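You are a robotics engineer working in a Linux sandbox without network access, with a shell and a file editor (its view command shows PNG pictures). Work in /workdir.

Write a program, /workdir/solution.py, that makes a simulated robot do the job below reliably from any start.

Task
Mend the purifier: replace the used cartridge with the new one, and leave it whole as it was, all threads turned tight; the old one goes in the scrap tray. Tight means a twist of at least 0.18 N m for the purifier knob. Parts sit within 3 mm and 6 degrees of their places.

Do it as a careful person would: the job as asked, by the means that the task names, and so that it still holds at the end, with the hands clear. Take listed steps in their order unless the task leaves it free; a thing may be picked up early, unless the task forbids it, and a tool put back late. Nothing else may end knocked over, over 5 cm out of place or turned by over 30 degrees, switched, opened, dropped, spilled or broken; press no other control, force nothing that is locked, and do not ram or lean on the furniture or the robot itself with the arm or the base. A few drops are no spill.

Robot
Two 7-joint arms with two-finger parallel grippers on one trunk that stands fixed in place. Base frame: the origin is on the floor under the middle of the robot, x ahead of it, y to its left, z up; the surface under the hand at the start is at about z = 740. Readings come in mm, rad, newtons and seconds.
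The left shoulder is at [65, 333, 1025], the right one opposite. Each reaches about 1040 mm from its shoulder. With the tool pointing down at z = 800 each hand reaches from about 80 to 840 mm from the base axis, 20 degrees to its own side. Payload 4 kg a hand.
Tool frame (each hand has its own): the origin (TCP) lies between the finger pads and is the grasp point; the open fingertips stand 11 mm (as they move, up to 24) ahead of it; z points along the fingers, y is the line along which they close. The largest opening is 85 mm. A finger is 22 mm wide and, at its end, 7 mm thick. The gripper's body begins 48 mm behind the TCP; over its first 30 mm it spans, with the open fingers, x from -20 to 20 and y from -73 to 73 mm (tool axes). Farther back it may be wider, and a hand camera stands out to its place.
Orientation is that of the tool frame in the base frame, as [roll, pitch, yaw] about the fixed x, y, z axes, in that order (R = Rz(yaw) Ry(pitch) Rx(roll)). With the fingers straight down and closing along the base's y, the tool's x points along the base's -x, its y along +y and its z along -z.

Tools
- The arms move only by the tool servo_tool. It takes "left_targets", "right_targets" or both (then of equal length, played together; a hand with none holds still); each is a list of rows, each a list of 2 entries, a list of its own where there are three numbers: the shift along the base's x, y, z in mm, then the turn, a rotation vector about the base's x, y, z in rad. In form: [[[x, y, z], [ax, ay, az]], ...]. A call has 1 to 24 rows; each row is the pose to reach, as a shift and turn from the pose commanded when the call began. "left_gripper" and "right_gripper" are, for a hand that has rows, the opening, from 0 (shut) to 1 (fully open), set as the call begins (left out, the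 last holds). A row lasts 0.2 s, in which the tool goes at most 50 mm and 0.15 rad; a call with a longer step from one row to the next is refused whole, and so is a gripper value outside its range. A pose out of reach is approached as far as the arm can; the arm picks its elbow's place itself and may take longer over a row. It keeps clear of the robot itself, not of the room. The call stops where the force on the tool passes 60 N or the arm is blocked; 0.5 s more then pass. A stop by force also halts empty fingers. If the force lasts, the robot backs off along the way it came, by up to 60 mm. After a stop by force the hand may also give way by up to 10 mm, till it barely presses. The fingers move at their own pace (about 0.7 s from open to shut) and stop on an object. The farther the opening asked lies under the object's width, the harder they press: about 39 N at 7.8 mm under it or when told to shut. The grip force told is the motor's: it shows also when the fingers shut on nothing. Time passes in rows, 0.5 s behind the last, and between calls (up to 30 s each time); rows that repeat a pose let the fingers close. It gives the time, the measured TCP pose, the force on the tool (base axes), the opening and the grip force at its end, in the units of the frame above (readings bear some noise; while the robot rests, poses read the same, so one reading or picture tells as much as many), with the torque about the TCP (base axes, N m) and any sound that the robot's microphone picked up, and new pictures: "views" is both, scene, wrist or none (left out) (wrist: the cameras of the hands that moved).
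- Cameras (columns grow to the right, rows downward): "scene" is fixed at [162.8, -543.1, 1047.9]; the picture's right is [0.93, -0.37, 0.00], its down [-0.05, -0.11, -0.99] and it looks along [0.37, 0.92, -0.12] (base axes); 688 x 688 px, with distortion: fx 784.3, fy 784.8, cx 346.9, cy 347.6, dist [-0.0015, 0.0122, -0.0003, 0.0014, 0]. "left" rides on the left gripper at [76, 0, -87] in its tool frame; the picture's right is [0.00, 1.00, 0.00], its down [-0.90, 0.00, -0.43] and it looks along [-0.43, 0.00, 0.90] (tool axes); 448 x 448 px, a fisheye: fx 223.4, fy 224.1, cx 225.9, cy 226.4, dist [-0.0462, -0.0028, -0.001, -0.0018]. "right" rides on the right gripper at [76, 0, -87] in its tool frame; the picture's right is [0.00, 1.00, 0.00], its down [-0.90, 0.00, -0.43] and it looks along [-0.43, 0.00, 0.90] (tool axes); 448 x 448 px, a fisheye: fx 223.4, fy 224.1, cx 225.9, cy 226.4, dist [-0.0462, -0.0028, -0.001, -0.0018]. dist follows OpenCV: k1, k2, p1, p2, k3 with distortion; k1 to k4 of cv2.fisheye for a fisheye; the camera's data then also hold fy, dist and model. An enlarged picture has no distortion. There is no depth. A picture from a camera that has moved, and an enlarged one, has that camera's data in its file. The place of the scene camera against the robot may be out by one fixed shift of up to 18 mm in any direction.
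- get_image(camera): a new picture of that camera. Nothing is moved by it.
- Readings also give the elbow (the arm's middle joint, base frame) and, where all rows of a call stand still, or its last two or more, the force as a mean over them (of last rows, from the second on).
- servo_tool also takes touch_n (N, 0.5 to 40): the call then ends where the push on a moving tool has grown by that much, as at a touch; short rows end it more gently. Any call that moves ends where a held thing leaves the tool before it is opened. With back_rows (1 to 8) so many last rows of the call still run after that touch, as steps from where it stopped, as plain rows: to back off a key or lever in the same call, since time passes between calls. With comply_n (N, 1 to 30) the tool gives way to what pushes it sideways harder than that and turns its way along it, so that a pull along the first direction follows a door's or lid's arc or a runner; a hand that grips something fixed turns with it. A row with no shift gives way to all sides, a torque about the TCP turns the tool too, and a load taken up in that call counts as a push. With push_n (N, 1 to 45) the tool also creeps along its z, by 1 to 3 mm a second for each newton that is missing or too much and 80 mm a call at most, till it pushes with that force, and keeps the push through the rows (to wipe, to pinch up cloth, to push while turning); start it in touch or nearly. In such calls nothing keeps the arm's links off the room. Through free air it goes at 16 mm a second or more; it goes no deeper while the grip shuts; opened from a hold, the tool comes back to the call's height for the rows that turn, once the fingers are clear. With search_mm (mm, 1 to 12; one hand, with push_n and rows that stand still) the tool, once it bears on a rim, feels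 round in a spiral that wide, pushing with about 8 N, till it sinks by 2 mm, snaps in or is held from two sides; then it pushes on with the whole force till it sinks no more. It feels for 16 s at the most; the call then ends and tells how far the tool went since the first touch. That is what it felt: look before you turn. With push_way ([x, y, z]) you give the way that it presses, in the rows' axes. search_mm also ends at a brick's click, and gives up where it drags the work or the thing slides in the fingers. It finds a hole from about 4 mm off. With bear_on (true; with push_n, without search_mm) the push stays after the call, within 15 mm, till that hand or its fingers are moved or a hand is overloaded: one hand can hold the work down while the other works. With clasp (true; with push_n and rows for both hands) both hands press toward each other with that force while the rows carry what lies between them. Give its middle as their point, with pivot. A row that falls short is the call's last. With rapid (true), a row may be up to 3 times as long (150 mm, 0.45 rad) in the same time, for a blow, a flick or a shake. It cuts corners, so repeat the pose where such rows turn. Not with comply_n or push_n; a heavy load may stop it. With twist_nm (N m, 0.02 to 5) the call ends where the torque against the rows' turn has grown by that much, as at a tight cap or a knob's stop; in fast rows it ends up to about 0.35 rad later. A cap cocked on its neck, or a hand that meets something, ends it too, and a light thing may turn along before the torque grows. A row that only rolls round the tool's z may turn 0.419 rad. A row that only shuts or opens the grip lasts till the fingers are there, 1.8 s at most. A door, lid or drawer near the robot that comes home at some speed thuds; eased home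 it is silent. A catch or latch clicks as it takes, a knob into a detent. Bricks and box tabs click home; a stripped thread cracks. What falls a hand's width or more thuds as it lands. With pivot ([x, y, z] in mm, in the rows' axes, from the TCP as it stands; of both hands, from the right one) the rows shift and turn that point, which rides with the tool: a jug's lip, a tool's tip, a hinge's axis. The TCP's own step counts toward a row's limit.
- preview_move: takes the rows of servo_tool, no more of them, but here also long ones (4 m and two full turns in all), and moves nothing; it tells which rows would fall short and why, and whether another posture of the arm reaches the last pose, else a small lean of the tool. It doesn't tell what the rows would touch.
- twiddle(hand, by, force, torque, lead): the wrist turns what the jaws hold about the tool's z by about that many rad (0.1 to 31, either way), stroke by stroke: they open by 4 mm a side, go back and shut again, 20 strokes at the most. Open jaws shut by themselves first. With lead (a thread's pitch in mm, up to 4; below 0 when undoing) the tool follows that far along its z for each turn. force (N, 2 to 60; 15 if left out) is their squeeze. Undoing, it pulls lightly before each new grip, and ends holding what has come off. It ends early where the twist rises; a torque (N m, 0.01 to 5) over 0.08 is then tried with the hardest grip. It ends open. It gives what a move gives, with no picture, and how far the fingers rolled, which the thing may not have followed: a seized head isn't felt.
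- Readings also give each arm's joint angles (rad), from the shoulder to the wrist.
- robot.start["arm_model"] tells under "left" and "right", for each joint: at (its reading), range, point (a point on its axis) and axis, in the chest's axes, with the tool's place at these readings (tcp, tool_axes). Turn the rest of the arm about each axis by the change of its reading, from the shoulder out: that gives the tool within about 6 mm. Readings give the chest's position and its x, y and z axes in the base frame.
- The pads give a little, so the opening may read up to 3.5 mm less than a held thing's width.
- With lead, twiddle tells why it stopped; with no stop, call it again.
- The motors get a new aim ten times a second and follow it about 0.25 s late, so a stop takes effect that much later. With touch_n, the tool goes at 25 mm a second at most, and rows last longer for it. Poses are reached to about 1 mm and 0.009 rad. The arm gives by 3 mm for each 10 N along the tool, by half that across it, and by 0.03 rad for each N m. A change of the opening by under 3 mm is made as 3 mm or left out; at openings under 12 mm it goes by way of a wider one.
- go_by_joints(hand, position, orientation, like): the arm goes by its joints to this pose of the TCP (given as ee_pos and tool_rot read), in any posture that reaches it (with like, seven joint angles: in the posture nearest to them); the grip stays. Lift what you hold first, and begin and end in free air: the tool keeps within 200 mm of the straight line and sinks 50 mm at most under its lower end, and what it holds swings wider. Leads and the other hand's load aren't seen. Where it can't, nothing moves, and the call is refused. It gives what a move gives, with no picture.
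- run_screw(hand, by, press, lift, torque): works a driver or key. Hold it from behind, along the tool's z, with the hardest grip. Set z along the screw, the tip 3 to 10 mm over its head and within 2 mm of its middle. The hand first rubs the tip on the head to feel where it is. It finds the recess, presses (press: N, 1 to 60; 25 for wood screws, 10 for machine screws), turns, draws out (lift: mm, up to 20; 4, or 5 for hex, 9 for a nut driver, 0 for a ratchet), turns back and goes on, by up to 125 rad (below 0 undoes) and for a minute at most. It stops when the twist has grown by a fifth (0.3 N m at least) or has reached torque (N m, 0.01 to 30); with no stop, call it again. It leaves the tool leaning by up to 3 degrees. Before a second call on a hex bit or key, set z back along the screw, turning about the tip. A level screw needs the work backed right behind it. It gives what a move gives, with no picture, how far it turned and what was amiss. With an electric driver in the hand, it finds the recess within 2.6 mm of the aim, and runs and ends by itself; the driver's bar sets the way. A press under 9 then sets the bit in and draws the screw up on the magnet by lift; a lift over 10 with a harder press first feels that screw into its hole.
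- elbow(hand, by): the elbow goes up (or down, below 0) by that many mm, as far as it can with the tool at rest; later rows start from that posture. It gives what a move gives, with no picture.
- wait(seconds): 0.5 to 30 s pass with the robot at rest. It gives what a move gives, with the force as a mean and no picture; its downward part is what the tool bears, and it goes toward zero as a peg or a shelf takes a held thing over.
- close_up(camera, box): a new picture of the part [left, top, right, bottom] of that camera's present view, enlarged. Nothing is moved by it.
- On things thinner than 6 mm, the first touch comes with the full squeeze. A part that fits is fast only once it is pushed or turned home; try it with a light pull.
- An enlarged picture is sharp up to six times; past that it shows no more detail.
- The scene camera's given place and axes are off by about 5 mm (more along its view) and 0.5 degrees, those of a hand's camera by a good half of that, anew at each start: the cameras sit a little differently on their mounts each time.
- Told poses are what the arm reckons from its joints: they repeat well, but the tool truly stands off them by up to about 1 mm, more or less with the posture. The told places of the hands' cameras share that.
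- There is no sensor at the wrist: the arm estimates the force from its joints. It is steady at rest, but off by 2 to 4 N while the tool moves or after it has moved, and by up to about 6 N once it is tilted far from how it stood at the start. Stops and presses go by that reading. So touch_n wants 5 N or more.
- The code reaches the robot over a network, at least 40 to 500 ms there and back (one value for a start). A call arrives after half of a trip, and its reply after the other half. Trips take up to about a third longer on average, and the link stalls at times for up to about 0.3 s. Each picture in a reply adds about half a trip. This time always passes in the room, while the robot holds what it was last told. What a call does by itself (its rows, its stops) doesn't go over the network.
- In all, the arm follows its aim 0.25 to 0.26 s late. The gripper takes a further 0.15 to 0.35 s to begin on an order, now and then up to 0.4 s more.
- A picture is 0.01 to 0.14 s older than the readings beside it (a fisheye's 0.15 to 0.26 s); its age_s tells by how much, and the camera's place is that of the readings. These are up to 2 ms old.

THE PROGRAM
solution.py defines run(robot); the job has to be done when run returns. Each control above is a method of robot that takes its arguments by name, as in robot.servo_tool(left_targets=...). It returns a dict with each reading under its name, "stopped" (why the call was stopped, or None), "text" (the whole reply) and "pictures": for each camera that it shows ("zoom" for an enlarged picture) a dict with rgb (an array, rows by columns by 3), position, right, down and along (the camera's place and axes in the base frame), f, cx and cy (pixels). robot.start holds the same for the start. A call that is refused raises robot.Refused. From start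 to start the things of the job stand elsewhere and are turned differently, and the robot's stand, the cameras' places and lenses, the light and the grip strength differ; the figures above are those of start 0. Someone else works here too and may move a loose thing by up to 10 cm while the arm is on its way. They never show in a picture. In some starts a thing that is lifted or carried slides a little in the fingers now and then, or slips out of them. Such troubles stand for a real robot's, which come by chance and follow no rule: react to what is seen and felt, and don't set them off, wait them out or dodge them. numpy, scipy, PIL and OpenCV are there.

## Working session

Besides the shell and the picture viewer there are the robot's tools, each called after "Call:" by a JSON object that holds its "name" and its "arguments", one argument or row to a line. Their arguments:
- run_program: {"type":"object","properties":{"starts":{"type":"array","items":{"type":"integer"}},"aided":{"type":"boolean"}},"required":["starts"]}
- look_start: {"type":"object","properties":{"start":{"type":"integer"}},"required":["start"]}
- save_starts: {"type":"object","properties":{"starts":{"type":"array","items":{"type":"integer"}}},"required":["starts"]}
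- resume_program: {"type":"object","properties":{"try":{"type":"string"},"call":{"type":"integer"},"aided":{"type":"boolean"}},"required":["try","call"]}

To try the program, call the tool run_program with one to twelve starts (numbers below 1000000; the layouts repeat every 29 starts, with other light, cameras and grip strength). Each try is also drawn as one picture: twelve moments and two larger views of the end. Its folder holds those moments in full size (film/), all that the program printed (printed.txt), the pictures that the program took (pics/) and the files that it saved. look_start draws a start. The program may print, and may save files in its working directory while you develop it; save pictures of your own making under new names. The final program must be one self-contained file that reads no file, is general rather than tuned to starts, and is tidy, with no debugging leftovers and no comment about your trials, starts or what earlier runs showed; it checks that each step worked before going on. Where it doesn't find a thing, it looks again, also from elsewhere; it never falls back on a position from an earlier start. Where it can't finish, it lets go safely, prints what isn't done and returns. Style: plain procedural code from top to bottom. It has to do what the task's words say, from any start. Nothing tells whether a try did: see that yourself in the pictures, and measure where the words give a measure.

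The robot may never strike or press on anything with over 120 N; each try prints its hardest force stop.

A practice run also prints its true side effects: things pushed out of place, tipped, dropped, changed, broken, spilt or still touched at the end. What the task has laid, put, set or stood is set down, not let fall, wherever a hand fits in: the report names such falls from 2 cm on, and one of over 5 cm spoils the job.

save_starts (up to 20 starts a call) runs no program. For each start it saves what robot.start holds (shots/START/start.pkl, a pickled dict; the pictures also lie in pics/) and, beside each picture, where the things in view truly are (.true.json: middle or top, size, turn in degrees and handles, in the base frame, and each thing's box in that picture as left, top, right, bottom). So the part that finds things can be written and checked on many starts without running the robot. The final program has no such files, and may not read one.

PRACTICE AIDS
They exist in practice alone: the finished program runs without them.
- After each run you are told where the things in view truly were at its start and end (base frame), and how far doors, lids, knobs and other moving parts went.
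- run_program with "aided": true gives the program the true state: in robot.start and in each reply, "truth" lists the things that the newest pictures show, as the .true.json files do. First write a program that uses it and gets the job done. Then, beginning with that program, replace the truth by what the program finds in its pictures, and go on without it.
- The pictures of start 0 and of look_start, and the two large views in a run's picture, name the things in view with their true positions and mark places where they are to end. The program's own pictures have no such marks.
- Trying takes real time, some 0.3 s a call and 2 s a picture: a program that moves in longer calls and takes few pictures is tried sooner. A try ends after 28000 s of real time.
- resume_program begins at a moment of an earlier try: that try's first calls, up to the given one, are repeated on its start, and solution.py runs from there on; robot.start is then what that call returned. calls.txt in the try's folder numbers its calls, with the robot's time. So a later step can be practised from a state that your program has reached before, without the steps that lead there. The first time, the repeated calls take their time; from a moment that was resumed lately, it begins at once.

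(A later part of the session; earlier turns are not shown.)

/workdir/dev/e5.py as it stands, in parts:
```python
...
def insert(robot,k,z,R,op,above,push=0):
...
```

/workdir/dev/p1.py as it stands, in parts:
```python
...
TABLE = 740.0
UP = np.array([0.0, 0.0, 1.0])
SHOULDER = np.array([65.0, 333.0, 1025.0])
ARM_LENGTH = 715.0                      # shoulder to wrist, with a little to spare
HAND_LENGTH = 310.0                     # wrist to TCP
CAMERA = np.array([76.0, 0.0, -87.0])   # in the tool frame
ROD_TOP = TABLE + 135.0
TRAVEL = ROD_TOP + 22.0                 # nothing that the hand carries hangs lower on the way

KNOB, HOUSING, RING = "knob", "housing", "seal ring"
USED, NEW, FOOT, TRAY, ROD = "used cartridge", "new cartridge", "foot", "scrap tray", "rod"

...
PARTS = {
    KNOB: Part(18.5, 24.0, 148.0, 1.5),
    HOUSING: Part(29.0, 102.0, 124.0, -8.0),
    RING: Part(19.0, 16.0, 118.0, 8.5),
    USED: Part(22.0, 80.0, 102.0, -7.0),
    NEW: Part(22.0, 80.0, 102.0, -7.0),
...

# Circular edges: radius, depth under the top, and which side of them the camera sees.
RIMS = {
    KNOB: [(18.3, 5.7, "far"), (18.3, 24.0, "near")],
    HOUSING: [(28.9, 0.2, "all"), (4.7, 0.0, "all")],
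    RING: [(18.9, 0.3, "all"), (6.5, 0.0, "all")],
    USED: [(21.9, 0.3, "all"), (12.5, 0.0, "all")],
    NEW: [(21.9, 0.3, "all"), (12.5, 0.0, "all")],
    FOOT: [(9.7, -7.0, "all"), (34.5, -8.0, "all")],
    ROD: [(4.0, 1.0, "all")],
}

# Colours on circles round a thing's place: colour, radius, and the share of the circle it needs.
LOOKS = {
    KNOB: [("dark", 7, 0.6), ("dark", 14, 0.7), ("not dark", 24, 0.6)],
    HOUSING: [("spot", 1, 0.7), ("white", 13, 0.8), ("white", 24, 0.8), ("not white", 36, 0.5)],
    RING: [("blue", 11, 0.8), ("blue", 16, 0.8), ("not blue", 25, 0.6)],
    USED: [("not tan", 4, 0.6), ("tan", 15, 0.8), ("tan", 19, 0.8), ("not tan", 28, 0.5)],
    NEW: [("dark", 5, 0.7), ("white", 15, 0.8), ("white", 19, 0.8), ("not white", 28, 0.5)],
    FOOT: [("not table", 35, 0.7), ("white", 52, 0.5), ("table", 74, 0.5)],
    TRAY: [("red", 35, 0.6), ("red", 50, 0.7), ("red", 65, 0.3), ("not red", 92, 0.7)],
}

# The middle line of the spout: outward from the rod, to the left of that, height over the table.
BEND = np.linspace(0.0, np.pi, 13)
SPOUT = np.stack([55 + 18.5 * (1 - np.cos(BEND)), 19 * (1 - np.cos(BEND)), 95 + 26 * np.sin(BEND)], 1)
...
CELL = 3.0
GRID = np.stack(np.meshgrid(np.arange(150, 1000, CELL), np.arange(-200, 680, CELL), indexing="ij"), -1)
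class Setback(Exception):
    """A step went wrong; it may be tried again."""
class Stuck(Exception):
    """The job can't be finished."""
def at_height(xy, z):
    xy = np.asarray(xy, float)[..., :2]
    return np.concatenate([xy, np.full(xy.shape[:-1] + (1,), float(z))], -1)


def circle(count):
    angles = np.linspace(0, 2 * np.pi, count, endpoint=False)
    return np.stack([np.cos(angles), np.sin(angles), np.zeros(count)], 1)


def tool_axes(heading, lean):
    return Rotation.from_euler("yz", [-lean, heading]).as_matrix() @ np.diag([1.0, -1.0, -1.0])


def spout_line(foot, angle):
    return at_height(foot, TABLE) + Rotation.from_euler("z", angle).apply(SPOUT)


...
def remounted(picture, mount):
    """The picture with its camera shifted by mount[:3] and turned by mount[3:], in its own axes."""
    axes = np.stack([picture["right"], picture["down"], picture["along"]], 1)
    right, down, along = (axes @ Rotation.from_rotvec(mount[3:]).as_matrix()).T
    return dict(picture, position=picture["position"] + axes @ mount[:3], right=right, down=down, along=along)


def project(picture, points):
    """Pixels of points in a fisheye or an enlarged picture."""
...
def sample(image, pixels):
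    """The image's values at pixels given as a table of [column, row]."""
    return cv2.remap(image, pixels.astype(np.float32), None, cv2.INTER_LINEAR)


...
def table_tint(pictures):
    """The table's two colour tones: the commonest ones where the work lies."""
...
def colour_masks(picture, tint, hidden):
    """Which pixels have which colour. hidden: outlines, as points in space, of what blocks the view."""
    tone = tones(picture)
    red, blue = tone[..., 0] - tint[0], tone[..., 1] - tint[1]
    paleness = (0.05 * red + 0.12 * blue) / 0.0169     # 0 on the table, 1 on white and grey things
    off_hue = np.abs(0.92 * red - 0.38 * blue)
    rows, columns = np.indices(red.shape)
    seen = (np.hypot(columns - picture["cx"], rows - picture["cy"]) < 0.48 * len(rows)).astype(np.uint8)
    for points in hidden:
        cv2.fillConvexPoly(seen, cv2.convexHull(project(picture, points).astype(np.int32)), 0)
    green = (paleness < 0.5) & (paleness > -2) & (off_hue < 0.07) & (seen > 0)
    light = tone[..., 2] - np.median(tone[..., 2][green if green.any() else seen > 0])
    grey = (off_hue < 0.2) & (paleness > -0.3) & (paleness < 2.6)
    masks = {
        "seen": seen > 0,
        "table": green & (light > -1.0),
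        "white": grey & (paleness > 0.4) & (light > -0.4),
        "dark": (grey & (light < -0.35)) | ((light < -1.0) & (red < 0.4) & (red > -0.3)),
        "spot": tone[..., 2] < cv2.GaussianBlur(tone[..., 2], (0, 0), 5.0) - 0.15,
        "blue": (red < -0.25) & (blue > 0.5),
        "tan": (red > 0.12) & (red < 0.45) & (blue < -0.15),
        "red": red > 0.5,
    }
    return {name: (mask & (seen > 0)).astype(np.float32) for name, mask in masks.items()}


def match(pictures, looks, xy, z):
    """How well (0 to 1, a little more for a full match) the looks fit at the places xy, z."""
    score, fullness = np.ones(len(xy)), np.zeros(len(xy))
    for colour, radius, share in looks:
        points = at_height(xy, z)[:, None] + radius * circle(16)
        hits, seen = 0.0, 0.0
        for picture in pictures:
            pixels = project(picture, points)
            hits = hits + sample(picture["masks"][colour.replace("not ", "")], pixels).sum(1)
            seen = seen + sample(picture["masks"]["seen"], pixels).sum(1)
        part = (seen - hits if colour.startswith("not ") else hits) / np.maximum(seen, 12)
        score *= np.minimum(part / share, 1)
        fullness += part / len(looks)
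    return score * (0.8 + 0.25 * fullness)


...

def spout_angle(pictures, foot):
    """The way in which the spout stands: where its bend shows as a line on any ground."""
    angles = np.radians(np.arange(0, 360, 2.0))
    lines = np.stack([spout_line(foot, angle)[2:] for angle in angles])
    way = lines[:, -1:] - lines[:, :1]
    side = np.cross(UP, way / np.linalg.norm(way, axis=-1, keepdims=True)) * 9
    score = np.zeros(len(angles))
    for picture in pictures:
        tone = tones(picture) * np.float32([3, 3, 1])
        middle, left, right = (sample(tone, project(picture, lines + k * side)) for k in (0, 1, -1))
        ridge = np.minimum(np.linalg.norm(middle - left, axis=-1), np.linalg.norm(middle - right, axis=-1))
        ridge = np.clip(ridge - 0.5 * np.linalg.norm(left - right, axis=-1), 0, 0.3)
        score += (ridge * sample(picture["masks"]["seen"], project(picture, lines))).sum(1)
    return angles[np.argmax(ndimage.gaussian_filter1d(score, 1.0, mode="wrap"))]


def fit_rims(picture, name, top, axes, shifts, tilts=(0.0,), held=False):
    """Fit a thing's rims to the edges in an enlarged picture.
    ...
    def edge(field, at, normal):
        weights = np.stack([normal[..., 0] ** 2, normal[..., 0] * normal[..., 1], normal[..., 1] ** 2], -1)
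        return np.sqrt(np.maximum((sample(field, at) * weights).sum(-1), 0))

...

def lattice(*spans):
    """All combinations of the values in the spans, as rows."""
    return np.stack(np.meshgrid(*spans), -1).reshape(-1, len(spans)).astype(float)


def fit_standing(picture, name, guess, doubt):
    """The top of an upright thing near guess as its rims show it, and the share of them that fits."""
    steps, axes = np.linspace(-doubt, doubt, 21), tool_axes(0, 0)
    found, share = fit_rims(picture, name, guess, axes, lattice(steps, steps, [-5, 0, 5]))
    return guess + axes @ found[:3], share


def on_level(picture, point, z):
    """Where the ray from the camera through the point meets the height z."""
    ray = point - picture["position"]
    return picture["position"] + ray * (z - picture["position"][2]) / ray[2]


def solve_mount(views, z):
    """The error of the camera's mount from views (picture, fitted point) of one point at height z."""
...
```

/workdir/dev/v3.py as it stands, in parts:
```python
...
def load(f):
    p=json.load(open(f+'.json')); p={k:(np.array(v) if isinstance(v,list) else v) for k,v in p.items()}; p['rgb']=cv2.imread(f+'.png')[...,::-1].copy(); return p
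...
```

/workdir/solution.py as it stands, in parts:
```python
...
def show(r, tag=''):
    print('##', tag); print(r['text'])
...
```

View /workdir/dev/a.png

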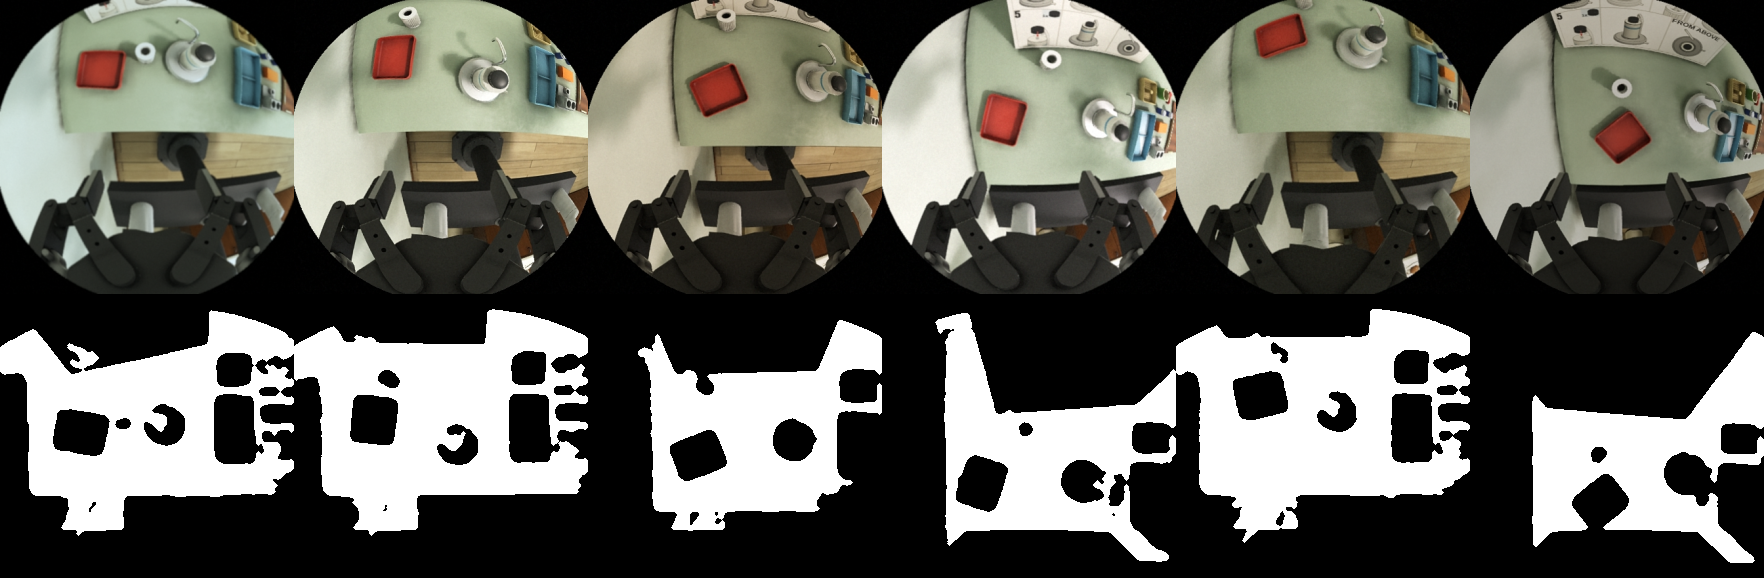

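```bash
cd /workdir; df -h . | tail -1; cp dev/p1.py dev/p1_old.py; python3 - <<'E'
s=open('dev/p1.py').read()
a=s.index('# Circular edges'); b=s.index('# The middle line of the spout')
s=s[:a]+'''# Circular edges: radius, depth under the top, and which side of them the camera sees.
CARTRIDGE_RIMS = [(21.9, 0.3, "all"), (12.2, 0.0, "all"), (10.0, 2.5, "far")]
RIMS = {
    KNOB: [(18.3, 5.7, "far"), (18.3, 24.0, "near")],
    HOUSING: [(28.9, 0.2, "all"), (4.7, 0.0, "all")],
    RING: [(18.9, 0.3, "all"), (6.4, 0.0, "all")],
    USED: CARTRIDGE_RIMS,
    NEW: CARTRIDGE_RIMS,
    FOOT: [(65.0, 8.0, "all")],
}

# Colours on circles round a thing's place: colour, radius, and the share of the circle it needs.
LOOKS = {
    KNOB: [("dark", 7, 0.6), ("dark", 14, 0.7), ("not dark", 24, 0.6)],
    HOUSING: [("white", 13, 0.7), ("white", 24, 0.7)],
    RING: [("blue", 11, 0.7), ("blue", 16, 0.8), ("not blue", 25, 0.6)],
    USED: [("tan", 15, 0.7), ("tan", 19, 0.7), ("not tan", 28, 0.5)],
    NEW: [("dark", 8, 0.4), ("white", 15, 0.7), ("white", 19, 0.7)],
    FOOT: [("not table", 35, 0.7), ("not table", 59, 0.7), ("white", 52, 0.5), ("table", 72, 0.6)],
    TRAY: [("red", 35, 0.6), ("red", 50, 0.7), ("red", 65, 0.3), ("not red", 92, 0.7)],
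}

'''+s[b:]
s=s.replace('''USED, NEW, FOOT, TRAY, ROD = "used cartridge", "new cartridge", "foot", "scrap tray", "rod"''','''USED, NEW, FOOT, TRAY = "used cartridge", "new cartridge", "foot", "scrap tray"''')
s=s.replace('''        "spot": tone[..., 2] < cv2.GaussianBlur(tone[..., 2], (0, 0), 5.0) - 0.15,\n''','')
s=s.replace('''        "red": red > 0.5,
    }
''','''        "red": red > 0.5,
    }
    masks["ground"] = masks["table"] | masks["red"]
''')
a=s.index('def match('); b=s.index('def spout_angle')
s=s[:a]+'''def match(pictures, looks, xy):
    """How well (0 to 1, a little more for a full match) the looks fit at the places xy."""
    score, fullness = np.ones(len(xy)), np.zeros(len(xy))
    for colour, radius, share, z in looks:
        points = at_height(xy, z)[:, None] + radius * circle(16)
        hits, seen = 0.0, 0.0
        for picture in pictures:
            pixels = project(picture, points)
            hits = hits + sample(picture["masks"][colour.replace("not ", "")], pixels).sum(1)
            seen = seen + sample(picture["masks"]["seen"], pixels).sum(1)
        part = (seen - hits if colour.startswith("not ") else hits) / np.maximum(seen, 12)
        score *= np.minimum(part / share, 1)
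        fullness += part / len(looks)
    return score * (0.8 + 0.25 * fullness)


def best_match(pictures, looks, middle, reach):
    """The place within reach of middle where the looks fit best, and its score."""
    xy = GRID[::2, ::2].reshape(-1, 2)
    xy = xy[np.linalg.norm(xy - middle[:2], axis=1) < reach]
    if not len(xy):
        return middle[:2], 0.0
    steps = np.arange(-8, 8.1, 0.5)
    near = xy[np.argmax(match(pictures, looks, xy))] + lattice(steps, steps)
    score = match(pictures, looks, near)
    return near[score >= score.max() - 0.01].mean(0), score.max()


def map_table(pictures):
    """The cells of the map where the bare table shows, the x of its front edge, the y of the wall."""
    pixels = [project(p, at_height(GRID, TABLE)) for p in pictures]
    votes = sum(sample(p["masks"]["table"], at) for p, at in zip(pictures, pixels))
    seen = sum(sample(p["masks"]["seen"], at) for p, at in zip(pictures, pixels))
    free = (votes > np.maximum(0.4 * seen, 0.5)).astype(np.uint8)
    labels, _ = ndimage.label(ndimage.binary_opening(cv2.medianBlur(free, 5), iterations=2))
    free = labels == 1 + np.argmax(np.bincount(labels.ravel(), minlength=2)[1:])
    x, y = GRID[..., 0], GRID[..., 1]
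    front = np.median(np.where(free, x, np.inf).min(0)[free.sum(0) > 60])
    wall = np.median(np.where(free, y, -np.inf).max(1)[free.sum(1) > 80])
    return free & (x >= front) & (y <= wall), front, wall


'''+s[b:]
# lattice goes with the other small helpers
a=s.index('def lattice'); b=s.index('def fit_standing'); lat=s[a:b]; s=s[:a]+s[b:]
s=s.replace('def tool_axes',lat+'def tool_axes')
open('dev/p1.py','w').write(s)
E
cat > dev/p2.py <<'E'


# ---------------------------------------------------------------- moving the hand

def tool_frame(job):
    """The TCP's position and the tool's axes, as last read."""
    axes = Rotation.from_euler("xyz", job.reading["left_tool_rot"]).as_matrix()
    return np.array(job.reading["left_ee_pos"], float), axes


def bearing(point):
    """The way from the shoulder to the point: at this heading the wrist has room to both sides."""
    return np.arctan2(point[1] - SHOULDER[1], point[0] - SHOULDER[0])


def hand_pose(job):
    position, axes = tool_frame(job)
    turn = (np.arctan2(axes[0, 1], -axes[1, 1]) - bearing(position) + np.pi) % (2 * np.pi) - np.pi
    return np.append(position, [bearing(position) + turn, np.arcsin(axes[2, 0])])


def with_height(pose, z):
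    return np.concatenate([pose[:2], [z], pose[3:]])


def move(job, pose, step=40.0, **options):
    """Go straight toward the pose, by step mm a row. Returns why the hand stopped, or None."""
    for _ in range(4):
        start, (position, axes) = hand_pose(job), tool_frame(job)
        change = pose - start
        count = int(max(np.linalg.norm(change[:3]) / step, np.linalg.norm(change[3:]) / 0.11)) + 1
        way = start + np.outer(np.arange(1, count + 1)[:23] / count, change)
        rows = [[(p[:3] - position).tolist(), Rotation.from_matrix(tool_axes(*p[3:]) @ axes.T).as_rotvec().tolist()]
                for p in way]
        job.reading = job.robot.servo_tool(left_targets=rows + rows[-1:], **options)
        if job.reading["stopped"] or count <= 23:
            break
    if job.held and not holds(job, job.held):
        raise Setback(f"the {job.held} slipped out of the fingers")
    return job.reading["stopped"]


def go(job, pose, **options):
    """Go to the pose through free air."""
    stopped = move(job, pose, **options)
    miss = hand_pose(job) - pose
    if stopped or np.linalg.norm(miss[:3]) > 5 or np.linalg.norm(miss[3:]) > 0.06:
        raise Setback(f"the hand didn't get to its pose ({stopped or 'out of reach'})")


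def feel_down(job, pose, step=5.0, force=7.0):
    """Go toward the pose till the hand meets something. Returns the height that is left."""
    for _ in range(4):
        before = hand_pose(job)[2]
        if not move(job, pose, step, touch_n=force) or before - hand_pose(job)[2] < 1.0:
            break
    return hand_pose(job)[2] - pose[2]


def set_fingers(job, width):
    job.reading = job.robot.servo_tool(left_targets=[[[0, 0, 0], [0, 0, 0]]], left_gripper=min(width / 85, 1.0))


def holds(job, name):
    return (abs(job.reading["left_gripper_width"] - 2 * PARTS[name].radius + 1) < 3.5
            and job.reading["left_gripper_force"] > 10)


def travel_height(name):
    """The TCP's height on the way, with that part in the hand or with none."""
    return TRAVEL + max(28.0, PARTS[name].height + PARTS[name].grip if name else 0.0)


def rise(job):
    pose = hand_pose(job)
    if pose[2] < travel_height(job.held) - 3:
        go(job, with_height(pose, travel_height(job.held)), step=20.0)


# ---------------------------------------------------------------- choosing poses and spots

def place_of(job, name):
    return at_height(job.places[FOOT], TABLE + PARTS[name].seat) if name in job.built else job.places[name]


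def cells_near(points, radius):
    return np.any([np.linalg.norm(GRID - point[:2], axis=-1) < radius for point in points], 0)


def height_map(job):
    """How high things may stand over the table; what isn't known rises steeply from its edge."""
    known = {name: cells_near([place], PARTS[name].radius) for name, place in job.places.items()}
    unknown = ~job.free & ~ndimage.binary_dilation(np.any(list(known.values()), 0), iterations=5)
    heights = np.where(unknown, 50 + 2 * CELL * ndimage.distance_transform_edt(unknown), 0.0)
    heights[GRID[..., 0] < job.front] = 0.0
    heights[GRID[..., 1] > job.wall] = 500.0
    heights[cells_near(spout_line(job.places[FOOT], job.spout), 7.0)] = SPOUT[:, 2].max() + 4
    for name, cells in known.items():
        heights[cells] = np.maximum(heights[cells], job.places[name][2] - TABLE)
    return heights


def view_pose(point, z, heading, lean):
    """The pose at the height z that puts the camera straight over the point."""
    return np.append(at_height(point - tool_axes(heading, lean) @ CAMERA, z), [heading, lean])


def within_reach(pose):
    return np.linalg.norm(pose[:3] - HAND_LENGTH * tool_axes(*pose[3:])[:, 2] - SHOULDER) < ARM_LENGTH


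def choose_stance(job, top, name, leans=(0.0, 0.15, 0.3, 0.45)):
    """Heading and lean for handling the part with its top there: within reach and clear of things."""
    part = PARTS[name]
    sides = np.array([[-1], [1]])
    hand = np.concatenate([
        lattice([-11, 0, 11], sides * (part.radius + np.array([10, 22])), [23]),
        lattice([-14, 0, 14], sides * (part.radius + 36), [-12]),
        lattice([-20, 0, 20], sides * [50, 62, 74], [-45]),
        lattice([50, 75, 100], [-25, 0, 25], [-62]),
        55 * circle(12) - 110 * UP])
    heights = height_map(job)
    margins = [ndimage.maximum_filter(heights, size) for size in (1, 5, 9, 15)]
    options = []
    for turn, lean in lattice(np.arange(-1.6, 1.9, 0.1), leans):
        stance = [bearing(top) + turn, lean]
        low = np.append(top + part.grip * UP, stance)
        poses = [low, with_height(low, travel_height(name)), view_pose(top, travel_height(job.held), *stance)]
        points = np.concatenate([pose[:3] + hand @ tool_axes(*stance).T for pose in poses])
        cells = ((points[:, :2] - GRID[0, 0]) / CELL).T
        crowding = sum(weight * np.sum(ndimage.map_coordinates(margin, cells, order=0) > points[:, 2] - TABLE - 4)
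                       for weight, margin in zip((4, 2, 1, 0.2), margins))
        if all(within_reach(pose) for pose in poses):
            options.append((crowding + abs(turn) + 20 * lean, stance))
    if not options:
        raise Stuck(f"the {name} is out of reach")
    return min(options)[1]


def parking_spot(job, name):
    """A free spot on the table, near the purifier, with room for the part and the hand."""
    taken = cells_near(spout_line(job.places[FOOT], job.spout), 25.0)
    for other, place in job.places.items():
        taken |= cells_near([place], PARTS[other].radius + 5)
    room = CELL * ndimage.distance_transform_edt(job.free & ~taken)
    reach = np.linalg.norm(GRID - SHOULDER[:2], axis=-1)
    usable = (reach > 280) & (reach < 650) & (GRID[..., 1] > 20) & (GRID[..., 1] < job.wall - 95)
    usable &= room > PARTS[name].radius + 12
    if not usable.any():
        raise Stuck(f"the table has no free spot for the {name}")
    merit = np.minimum(room, 75) - 0.04 * np.linalg.norm(GRID - job.places[FOOT][:2], axis=-1)
    return GRID[usable][np.argmax(merit[usable])]


# ---------------------------------------------------------------- finding things

def take_picture(job):
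    """A picture from the hand, and the outlines of the hand and its load in it."""
    picture = remounted(job.robot.get_image(camera="left")["pictures"]["left"], job.mount)
    outlines = [lattice([-20, 14], np.linspace(-75, 75, 7), [-80, -30, 24])]
    if job.held:
        part = PARTS[job.held]
        outlines.append(np.concatenate([(part.radius + 4) * circle(12) + (part.grip + depth) * UP
                                        for depth in (0, part.height + 4)]))
    position, axes = tool_frame(job)
    return picture, [position + outline @ axes.T for outline in outlines]


def with_masks(job, picture, outlines):
    return dict(picture, masks=colour_masks(picture, job.tint, outlines))


def enlarge(job, point, radius):
    """An enlarged picture of what lies within the radius of the point."""
    position, axes = tool_frame(job)
    local = (point - position) @ axes
    half = np.clip(job.lens["f"] * radius / np.linalg.norm(local - CAMERA), 38, 150)
    middle = np.clip(project(job.lens, local), half, len(job.lens["rgb"]) - half)
    box = [int(value) for value in np.append(middle - half, middle + half)]
    return remounted(job.robot.close_up(camera="left", box=box)["pictures"]["zoom"], job.mount)


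def looks_of(job, name):
    """The colours by which a thing is known where it now stands, each with its height."""
    z = job.places[name][2]
    looks = [look + (z,) for look in LOOKS[name]]
    if name == FOOT and job.built:
        looks += [look + (TABLE + PARTS[job.built[-1]].seat,) for look in LOOKS[job.built[-1]]]
    elif name not in (FOOT, TRAY):
        looks.append(("ground", PARTS[name].radius + 7, 0.5, z))
    return looks


def survey(job):
    """Look over the table from several places: map it and note where the things stand."""
    rise(job)
    shots = []
    for x, y in ((460, 300), (620, 300), (620, 130), (460, 130)):
        go(job, np.array([x, y, 1060.0, 0.0, 0.0]))
        shots.append(take_picture(job))
    job.tint = table_tint([picture for picture, _ in shots])
    pictures = [with_masks(job, *shot) for shot in shots]
    job.free, job.front, job.wall = map_table(pictures)
    for name, place in job.places.items():
        for reach in (130, 1000):
            xy, score = best_match(pictures, looks_of(job, name), place, reach)
            if score > 0.75:
                job.places[name] = at_height(xy, place[2])
                break
    job.spout = spout_angle(pictures, job.places[FOOT])


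def locate(job, name, stance):
    """Measure where a thing stands, with the camera straight over it."""
    base = FOOT if name in job.built else name
    for _ in range(3):
        expected = job.places[base]
        go(job, view_pose(expected, travel_height(job.held), *stance))
        xy, score = best_match([with_masks(job, *take_picture(job))], looks_of(job, base), expected, 40)
        if score < 0.6:
            break
        job.places[base] = at_height(xy, expected[2])
        if np.linalg.norm(xy - expected[:2]) > 15:
            continue
        if name == TRAY:
            return job.places[TRAY]
        guess = place_of(job, name)
        picture = enlarge(job, guess, PARTS[name].radius + 16)
        top, share = fit_standing(picture, name, guess, 6.0)
        if share > 0.45 and abs(top[2] - guess[2]) < 15:
            top = on_level(picture, top, guess[2])
            job.places[base] = at_height(top, expected[2])
            return top
    raise Setback(f"the {name} doesn't show where it was")


def calibrate(job):
    """Find how the camera truly sits on the hand, from views of the knob from several sides."""
    ahead = bearing(job.places[FOOT])
    knob = locate(job, KNOB, [ahead, 0.0])
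    views, low = [], travel_height(None)
    for turn, back, z in ((0.0, 1, low), (0.0, 1, low + 60), (-1.3, 0, low), (0.0, 0, low),
                          (0.9, 0, low), (1.8, 0, low), (1.8, 0, low + 60)):
        offset = back * tool_axes(ahead + turn, 0.0) @ CAMERA
        go(job, np.append(at_height(knob - offset, z), [ahead + turn, 0.0]))
        picture = enlarge(job, knob - 12 * UP, 42.0)
        top, share = fit_standing(picture, KNOB, knob, 9.0)
        if share > 0.6:
            views.append((picture, top - 10 * UP))
    if len(views) < 6:
        raise Setback("the knob doesn't show clearly")
    mount, _, miss = solve_mount(views, knob[2] - 10)
    if miss > 1.0:
        raise Setback("the views of the knob don't agree")
    job.mount = job.mount + mount


def see_between_fingers(job, name, lean):
    """Where the part's top is in the tool frame, and the lean at which the part stands upright."""
    position, axes = tool_frame(job)
    expected = tool_axes(0, lean).T @ (-PARTS[name].grip * UP)
    top = position + axes @ expected
    picture = enlarge(job, top + axes[:, 2] * 5, PARTS[name].radius + 20)
    shifts = lattice(np.arange(-8, 8.1, 1.0), np.arange(-4, 4.1, 1.0), np.arange(-4, 12.1, 1.0))
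    found, share = fit_rims(picture, name, top, axes, shifts, lean + np.array([-0.1, 0.0, 0.1]), held=True)
    if share < 0.45:
        raise Setback(f"the {name} doesn't show between the fingers")
    return expected + found[:3], found[3]


# ---------------------------------------------------------------- the steps

def reach_round(job, name, stance):
    """Bring the open fingers down on both sides of the part."""
    part = PARTS[name]
    pose = np.append(locate(job, name, stance) + part.grip * UP, stance)
    go(job, with_height(pose, travel_height(None)), left_gripper=min((2 * part.radius + 22) / 85, 1.0))
    go(job, with_height(pose, pose[2] - part.grip + 30))
    if feel_down(job, pose) > 3:
        raise Setback(f"the fingers met something over the {name}")
    job.hold, job.lean = see_between_fingers(job, name, stance[1])
    if np.linalg.norm(job.hold + tool_axes(*stance).T @ (part.grip * UP)) > 4:
        raise Setback(f"the {name} isn't in the middle of the fingers")
    return pose


def note_held(job, name):
    job.held = name
    if name in job.built:
        job.built.remove(name)
    else:
        del job.places[name]


def pick_up(job, name):
    reach_round(job, name, choose_stance(job, place_of(job, name), name))
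    set_fingers(job, 0.0)
    if not holds(job, name):
        raise Setback(f"the fingers didn't shut on the {name}")
    note_held(job, name)
    rise(job)


def unscrew_knob(job):
    """Turn the knob off its thread and lift it."""
    pose = reach_round(job, KNOB, [bearing(job.places[FOOT]) - 1.2, 0.0])
    for _ in range(8):
        job.reading = job.robot.twiddle(hand="left", by=-4 * np.pi, force=20, lead=-PITCH)
        if holds(job, KNOB):
            note_held(job, KNOB)
            return rise(job)
        if job.reading["stopped"]:
            break
        go(job, with_height(pose, hand_pose(job)[2]))
    raise Setback("the knob didn't come off")


def seat_for(job, name, goal):
    """Where the held part's top is to end, looked at afresh, and the heading to bring it there."""
    part = PARTS[name]
    if goal is None:
        top = at_height(parking_spot(job, name), TABLE + part.height)
    else:
        top = at_height(job.places[goal], TABLE + (part.seat if goal == FOOT else part.height + TRAY_FLOOR))
    stance = choose_stance(job, top, name, [job.lean])
    if goal is not None:
        return at_height(locate(job, goal, stance), top[2]), stance[0]
    go(job, view_pose(top, travel_height(name), *stance))
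    bare = [("table", radius, 0.9, TABLE) for radius in np.arange(5, part.radius + 16, 8)]
    if match([with_masks(job, *take_picture(job))], bare, top[None]) < 0.9:
        raise Setback(f"the spot for the {name} is taken")
    return top, stance[0]


def put_down(job, name, goal):
    """Lower the held part onto the rod (goal FOOT), into the tray or (goal None) onto the table."""
    part = PARTS[name]
    top, heading = seat_for(job, name, goal)
    on_thread = name == KNOB and goal == FOOT
    if on_thread:
        top = top + THREAD * UP

    def pose_at(z):
        return np.append(at_height(top, z) - tool_axes(heading, job.lean) @ job.hold, [heading, job.lean])

    go(job, with_height(pose_at(top[2]), travel_height(name)))
    job.hold, job.lean = see_between_fingers(job, name, job.lean)
    clear = (ROD_TOP + 6 if goal == FOOT else TABLE + 16) + part.height
    go(job, with_height(pose_at(top[2]), travel_height(name)))
    go(job, pose_at(clear), step=25.0)
    if goal == FOOT:
        go(job, pose_at(clear))
    if feel_down(job, pose_at(top[2] + 4)) > 3 and goal == FOOT:
        job.reading = job.robot.servo_tool(left_targets=[[[0, 0, 0], [0, 0, 0]]] * 3, push_n=8, search_mm=4,
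                                           push_way=[0, 0, -1])
        top = at_height(tool_frame(job)[0] + tool_frame(job)[1] @ job.hold, top[2])
        feel_down(job, pose_at(top[2] + 4))
    miss = feel_down(job, pose_at(top[2] - 6), step=1.5) - 6
    if abs(miss) > 3:
        raise Setback(f"the {name} didn't come to rest where it should ({miss:.0f} mm off)")
    job.held = None
    if goal == FOOT:
        job.built.append(name)
    else:
        job.places[name] = top
    if not on_thread:
        set_fingers(job, 2 * part.radius + 20)
        rise(job)


def tighten_knob(job):
    """Turn the knob down its thread till it is tight."""
    pose = hand_pose(job)
    for _ in range(8):
        job.reading = job.robot.twiddle(hand="left", by=4 * np.pi, force=20, torque=TWIST, lead=PITCH)
        if job.reading["stopped"]:
            break
        go(job, with_height(pose, hand_pose(job)[2]))
    set_fingers(job, 60)
    rise(job)


def recover(job):
    """After a setback: get the hand clear and look over the table again."""
    if job.held and not holds(job, job.held):
        name, job.held = job.held, None
        position = tool_frame(job)[0]
        if np.linalg.norm(position[:2] - job.places[FOOT][:2]) < 8:
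            job.built.append(name)
        else:
            job.places[name] = at_height(position, TABLE + PARTS[name].height)
    if not job.held:
        set_fingers(job, 85.0)
    survey(job)


def persist(job, step, *arguments):
    """Do the step; after a setback, recover and try it again."""
    for attempt in range(5):
        try:
            if attempt:
                recover(job)
            return step(job, *arguments)
        except Setback as setback:
            reason = str(setback)
            print("Setback:", reason)
    raise Stuck(reason)


def bring(job, name, goal):
    if job.held != name:
        if name == KNOB and name in job.built:
            unscrew_knob(job)
        else:
            pick_up(job, name)
    put_down(job, name, goal)
    if name == KNOB and goal == FOOT:
        tighten_knob(job)
    else:
        locate(job, name, choose_stance(job, place_of(job, name), name))


def get_ready(job):
    """Move the right hand aside and bring the left one over the table, its wrist in mid range."""
    shift = np.array([380.0, -300.0, 1120.0]) - job.reading["right_ee_pos"]
    count = int(np.linalg.norm(shift) / 40) + 1
    job.robot.servo_tool(right_targets=[[(shift * (i + 1) / count).tolist(), [0, 0, 0]] for i in range(count)])
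    job.reading = job.robot.go_by_joints(hand="left", position=[460, 280, 1080], orientation=[np.pi, 0, 0],
                                         like=[0.15, 0.2, 0.0, 1.5, 0.0, 1.45, 0.15])


def new_job(robot):
    """What the program knows: at first only what the things are and how the purifier is built."""
    job = SimpleNamespace(robot=robot, reading=robot.start, mount=np.zeros(6), held=None,
                          built=[USED, RING, HOUSING, KNOB])
    job.places = {name: np.array([0.0, 0.0, TABLE + PARTS[name].height]) for name in (FOOT, NEW, TRAY)}
    position, axes = tool_frame(job)
    lens = robot.start["pictures"]["left"]
    job.lens = dict(lens, position=(lens["position"] - position) @ axes,
                    **{axis: lens[axis] @ axes for axis in ("right", "down", "along")})
    return job


def run(robot):
    job = new_job(robot)
    try:
        get_ready(job)
        persist(job, survey)
        persist(job, calibrate)
        for name, goal in ((KNOB, None), (HOUSING, None), (RING, None), (USED, TRAY),
                           (NEW, FOOT), (RING, FOOT), (HOUSING, FOOT), (KNOB, FOOT)):
            persist(job, bring, name, goal)
        print("Done.")
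    except (Stuck, robot.Refused) as trouble:
        print("Not done:", trouble)
E
python3 - <<'E'
s=open('/workdir/dev/p1.py').read()
s=s.replace('''
KNOB, HOUSING, RING =''','''TRAY_FLOOR = 4.0
PITCH = 1.25
THREAD = 7.0                            # a loose knob rests this far over its seat
TWIST = 0.3                             # N m, well over what counts as tight

KNOB, HOUSING, RING =''',1)
open('/workdir/dev/p1.py','w').write(s)
E
cat > dev/hooks.py <<'E'


# ================= development hooks (not part of the final program)
import pickle as _pk, time as _tm, traceback as _tb
np.set_printoptions(precision=2, suppress=True, linewidth=220)
_LOG, _REC, _ST = [], [], dict(n=0, truth={}, clock=0)
_TN = {KNOB: 'purifier knob', HOUSING: 'purifier housing', RING: 'seal ring', USED: 'used cartridge', NEW: 'new cartridge', FOOT: 'purifier foot', TRAY: 'scrap tray'}
def _log(*a):
    _LOG.append(f"{_ST['n']:3d} {_ST['clock']:6.1f} " + ' '.join(str(x) for x in a))
class _Robot:
    def __init__(s, r): s.r = r; s.start = r.start; s.Refused = r.Refused
    def __getattr__(s, k):
        def f(**kw):
            r = getattr(s.r, k)(**kw); _ST['n'] += 1
            T = {t['name']: t for t in r.get('truth', []) if 'centre' in t}
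            if r.get('pictures'): _ST['truth'] = T
            if 'left_ee_pos' in r:
                _ST['clock'] = r['clock']
                ex = [l[:150] for l in r['text'].split('\n') if l and not l.startswith(('clock', 'left_', 'right_', 'chest', 'left joints allow', 'right joints allow'))]
                o = {a: b for a, b in kw.items() if 'targets' not in a and a != 'hand'}
                _log('   ', k[:5], len(kw.get('left_targets', [])), o or '', r['left_ee_pos'], r['left_tool_rot'], 'F', r['left_force'], 'Tz', r['left_torque'][2], 'w', r['left_gripper_width'], r['left_gripper_force'], 'j7', r['left_joint angles'][6], 'el', r['left_elbow'], ex or '')
            return r
        return f
def _true(name):
    t = _ST['truth'].get(_TN[name])
    return None if t is None else (np.array(list(t['centre'][:2]) + [t['foot_top_z'][1]], float), t['tilt'], t['yaw'])
def _wrap(fn, show):
    g = globals()[fn]
    def w(*a, **k):
        try: r = g(*a, **k)
        except Exception as e:
            _log(fn, 'raised', type(e).__name__, e); raise
        show(r, *a, **k); return r
    globals()[fn] = w
def _fit(r, picture, name, top, axes, shifts, tilts=(0.0,), held=False):
    t = _true(name); p = top + axes @ r[0][:3]
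    _log('  fit', name, 'held' if held else '', r[0], 'share %.2f' % r[1], 'at', p, 'err', None if t is None else (p - t[0], t[1]))
    _REC.append(dict(n=_ST['n'], cam={k: v for k, v in picture.items() if k != 'rgb'}, name=name, top=top, axes=axes, tilts=tilts, held=held, res=r, true=t))
_wrap('fit_rims', _fit)
_wrap('best_match', lambda r, pics, looks, middle, reach: _log('  match', len(pics), looks[0][0], looks[-1][0], 'from', middle, reach, '->', r[0], '%.2f' % r[1]))
_wrap('locate', lambda r, job, name, st: _log('LOCATE', name, r, 'true', _true(name)))
_wrap('solve_mount', lambda r, *a: _log('MOUNT', r[0][:3], r[0][3:] * 1000, r[1], 'miss %.2f' % r[2]))
_wrap('choose_stance', lambda r, job, top, name, *a: _log('STANCE', name, top, np.array(r)))
_wrap('see_between_fingers', lambda r, job, name, lean: _log('HOLD', name, r[0], '%.3f' % r[1]))
_wrap('survey', lambda r, job: _log('SURVEY', job.places, 'front', job.front, 'wall', job.wall, 'spout %.0f' % np.degrees(job.spout), 'true', {n: _true(n) for n in job.places}))
_wrap('bring', lambda r, job, name, goal: _log('BROUGHT', name, goal, {n: _true(n) for n in (name, FOOT)}))
_run = run
def run(robot):
    try: _run(_Robot(robot))
    except Exception: print(_tb.format_exc()[-900:]); _log(_tb.format_exc())
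    open('log.txt', 'w').write('\n'.join(_LOG) + '\n'); _pk.dump(_REC, open('rec.pkl', 'wb'))
E
cat > dev/build.sh <<'E'
#!/bin/bash
# build.sh [clean | extra files]
cd /workdir; cat dev/p1.py dev/p2.py > dev/sol.py
if [ "$1" = clean ]; then cp dev/sol.py solution.py; else cat dev/sol.py dev/hooks.py "$@" > solution.py; fi
python3 -c "import ast;ast.parse(open('solution.py').read())" && wc -l solution.py
E
chmod +x dev/build.sh; dev/build.sh
cat > dev/t1.py <<'E'
import sys,pickle,glob,time; sys.path.insert(0,'dev')
from sol import *
np.set_printoptions(precision=2,suppress=True,linewidth=200)
def hand(pic):
    A=np.stack([pic['right'],pic['down'],pic['along']],1); M=np.array([[0,1,0],[-.903,0,-.43],[-.43,0,.903]]).T
    R=A@M.T; p=pic['position']-R@CAMERA
    return [p+lattice([-20, 14], np.linspace(-75, 75, 7), [-80, -30, 24])@R.T]
ims=[]
for d in sorted(glob.glob('runs/011_*')):
    D=pickle.load(open(d+'/data.pkl','rb')); T=D['T']; t=time.time()
    job=SimpleNamespace(held=None,built=[USED,RING,HOUSING,KNOB]); job.places={n:np.array([0,0,TABLE+PARTS[n].height]) for n in (FOOT,NEW,TRAY)}
    job.tint=table_tint(D['survey']); pics=[with_masks(job,p,hand(p)) for p in D['survey']]
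    job.free,job.front,job.wall=map_table(pics)
    xy=GRID[::2,::2].reshape(-1,2); out=[]
    for n,tn in ((FOOT,'purifier knob'),(NEW,'new cartridge'),(TRAY,'scrap tray')):
        L=looks_of(job,n); p,s=best_match(pics,L,job.places[n],1300); e=p[:2]-T[tn]['centre'][:2]; job.places[n][:2]=p
        sc=match(pics,L,xy); far=np.linalg.norm(xy-T[tn]['centre'][:2],axis=1)>50
        out.append(f'{n[:4]} {e} {s:.2f}/{sc[far].max():.2f}')
    job.spout=spout_angle(pics,job.places[FOOT])
    print(d[9:],*out,job.front,job.wall,'t %.1f'%(time.time()-t))
    st=[np.array(choose_stance(job,place_of(job,n),n)) for n in (HOUSING,RING,USED,NEW)]
    for n in (KNOB,HOUSING,RING):
        job.built.pop(); job.held=n; top=at_height(parking_spot(job,n),TABLE+PARTS[n].height); st.append(np.array(choose_stance(job,top,n,[0]))); job.places[n]=top
    job.held=USED; st.append(np.array(choose_stance(job,at_height(job.places[TRAY],824),USED,[0]))); print('    ',*st,'t %.1f'%(time.time()-t))
    im=np.dstack([np.clip(height_map(job),0,255)]*3).astype('u1'); im[job.free&(im[...,0]==0)]=(0,70,0); ims.append(im[::-1,::-1])
cv2.imwrite('dev/a.png',np.hstack(ims))
E
python3 dev/t1.py
```

```text
/dev/vda        252G  1.7G   80G   3% /
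838 solution.py
start11 foot [1.88 1.75] 0.91/0.18 new  [-2.48 -1.37] 1.01/0.70 scra [  0.08 -11.17] 1.02/0.75 396.0 598.0 t 1.7
     [-0.25  0.  ] [-0.25  0.  ] [-0.25  0.  ] [-0.15  0.  ] [-0.18  0.  ] [-0.46  0.  ] [0.89 0.  ] [0.16 0.  ] t 2.2
start14 foot [ 2.88 -0.69] 0.95/0.14 new  [-0.24 -1.39] 1.02/0.85 scra [ 1.61 -6.7 ] 1.03/0.83 399.0 598.0 t 1.8
     [-0.28  0.  ] [-0.28  0.  ] [-0.28  0.  ] [0.97 0.15] [-0.05  0.  ] [-0.09  0.  ] [-0.15  0.  ] [0.16 0.  ] t 2.3
start16 foot [-1.24 -2.05] 1.01/0.56 new  [-0.46 -4.03] 1.02/0.64 scra [-1.63 -7.04] 1.03/0.89 348.0 487.0 t 1.8
     [-0.49  0.  ] [-0.49  0.  ] [-0.49  0.  ] [0.58 0.15] [-0.49  0.  ] [-0.23  0.  ] [-1.37  0.  ] [0.02 0.  ] t 2.2
start2 foot [2.28 1.08] 1.02/0.44 new  [-1.88 -0.51] 1.02/0.87 scra [ 3.33 -5.08] 1.03/0.74 312.0 487.0 t 1.8
     [-0.57  0.  ] [-0.57  0.  ] [-0.57  0.  ] [0.65 0.15] [-0.94  0.  ] [-0.35  0.  ] [-0.26  0.  ] [0.1 0. ] t 2.2
start27 foot [ 4.5 -1.5] 0.99/0.12 new  [5.35 1.45] 1.02/0.80 scra [10.04  3.01] 1.03/0.92 399.0 610.0 t 1.8
     [-0.22  0.  ] [-0.22  0.  ] [-0.22  0.  ] [0.63 0.3 ] [-0.16  0.  ] [-0.41  0.  ] [0.05 0.  ] [0.13 0.  ] t 2.2
start6 foot [-0.07  6.  ] 1.03/0.44 new  [-1.18  0.58] 1.03/0.62 scra [-11.95  -0.02] 1.03/0.95 312.0 490.0 t 1.9
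     [-0.52  0.  ] [-0.62  0.  ] [-0.62  0.  ] [-0.19  0.  ] [-0.32  0.  ] [0.13 0.  ] [-0.58  0.  ] [-0.16  0.  ] t 2.3
```

View /workdir/dev/a.png

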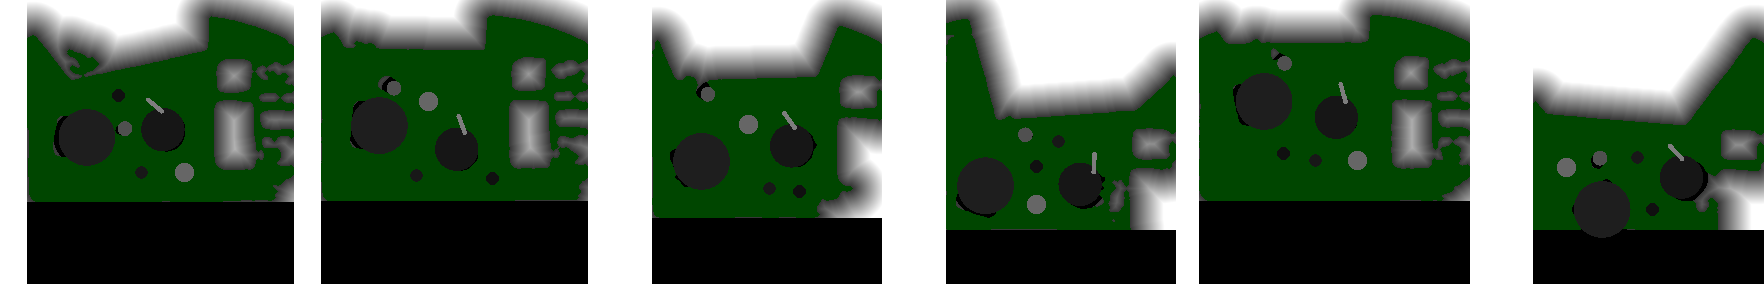

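```bash
cd /workdir; python3 - <<'E'
s=open('dev/p1.py').read()
s=s.replace('''    NEW: [("dark", 8, 0.4), ("white", 15, 0.7), ("white", 19, 0.7)],''','''    NEW: [("dark", 7.5, 0.6), ("white", 15, 0.8), ("white", 19, 0.8)],''')
s=s.replace('''    steps = np.arange(-8, 8.1, 0.5)
    near = xy[np.argmax(match(pictures, looks, xy))] + lattice(steps, steps)
    score = match(pictures, looks, near)
    return near[score >= score.max() - 0.01].mean(0), score.max()''','''    steps = np.linspace(-0.35, 0.35, 33) * max(look[1] for look in looks)
    near = xy[np.argmax(match(pictures, looks, xy))] + lattice(steps, steps)
    score = match(pictures, looks, near)
    return np.average(near, 0, np.maximum(score - score.max() + 0.05, 0)), score.max()''')
s=s.replace('''    TRAY: [("red", 35, 0.6), ("red", 50, 0.7), ("red", 65, 0.3), ("not red", 92, 0.7)],''','''    TRAY: [("red", 35, 0.6), ("red", 45, 0.8), ("red", 52, 0.8), ("not red", 90, 0.9)],''')
open('dev/p1.py','w').write(s)
s=open('dev/p2.py').read()
s=s.replace('''        looks.append(("ground", PARTS[name].radius + 7, 0.5, z))''','''        looks += [("ground", PARTS[name].radius + gap, 0.6, z) for gap in (7, 16)]''')
open('dev/p2.py','w').write(s)
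E
dev/build.sh; python3 dev/t1.py | grep start
```

```text
838 solution.py
start11 foot [1.54 1.84] 0.90/0.18 new  [-2.52 -0.87] 1.02/0.30 scra [-0.27 -7.22] 1.05/0.45 396.0 598.0 t 1.8
start14 foot [ 2.3  -0.77] 0.94/0.14 new  [ 0.06 -1.34] 1.02/0.45 scra [ 0.32 -6.34] 1.05/0.47 399.0 598.0 t 1.7
start16 foot [-0.29 -1.92] 1.01/0.56 new  [-0.73 -3.82] 1.01/0.33 scra [ 0.05 -6.74] 1.05/0.50 348.0 487.0 t 1.8
start2 foot [1.81 0.61] 1.02/0.44 new  [-1.61 -0.64] 1.02/0.37 scra [ 3.89 -6.12] 1.05/0.36 312.0 487.0 t 1.8
start27 foot [ 4.18 -0.78] 0.98/0.12 new  [5.66 1.94] 1.02/0.44 scra [5.61 1.14] 1.05/0.49 399.0 610.0 t 1.8
start6 foot [0.07 5.94] 1.03/0.44 new  [-1.87  0.49] 1.03/0.24 scra [ 1.03 -1.16] 1.05/0.69 312.0 490.0 t 1.7
```

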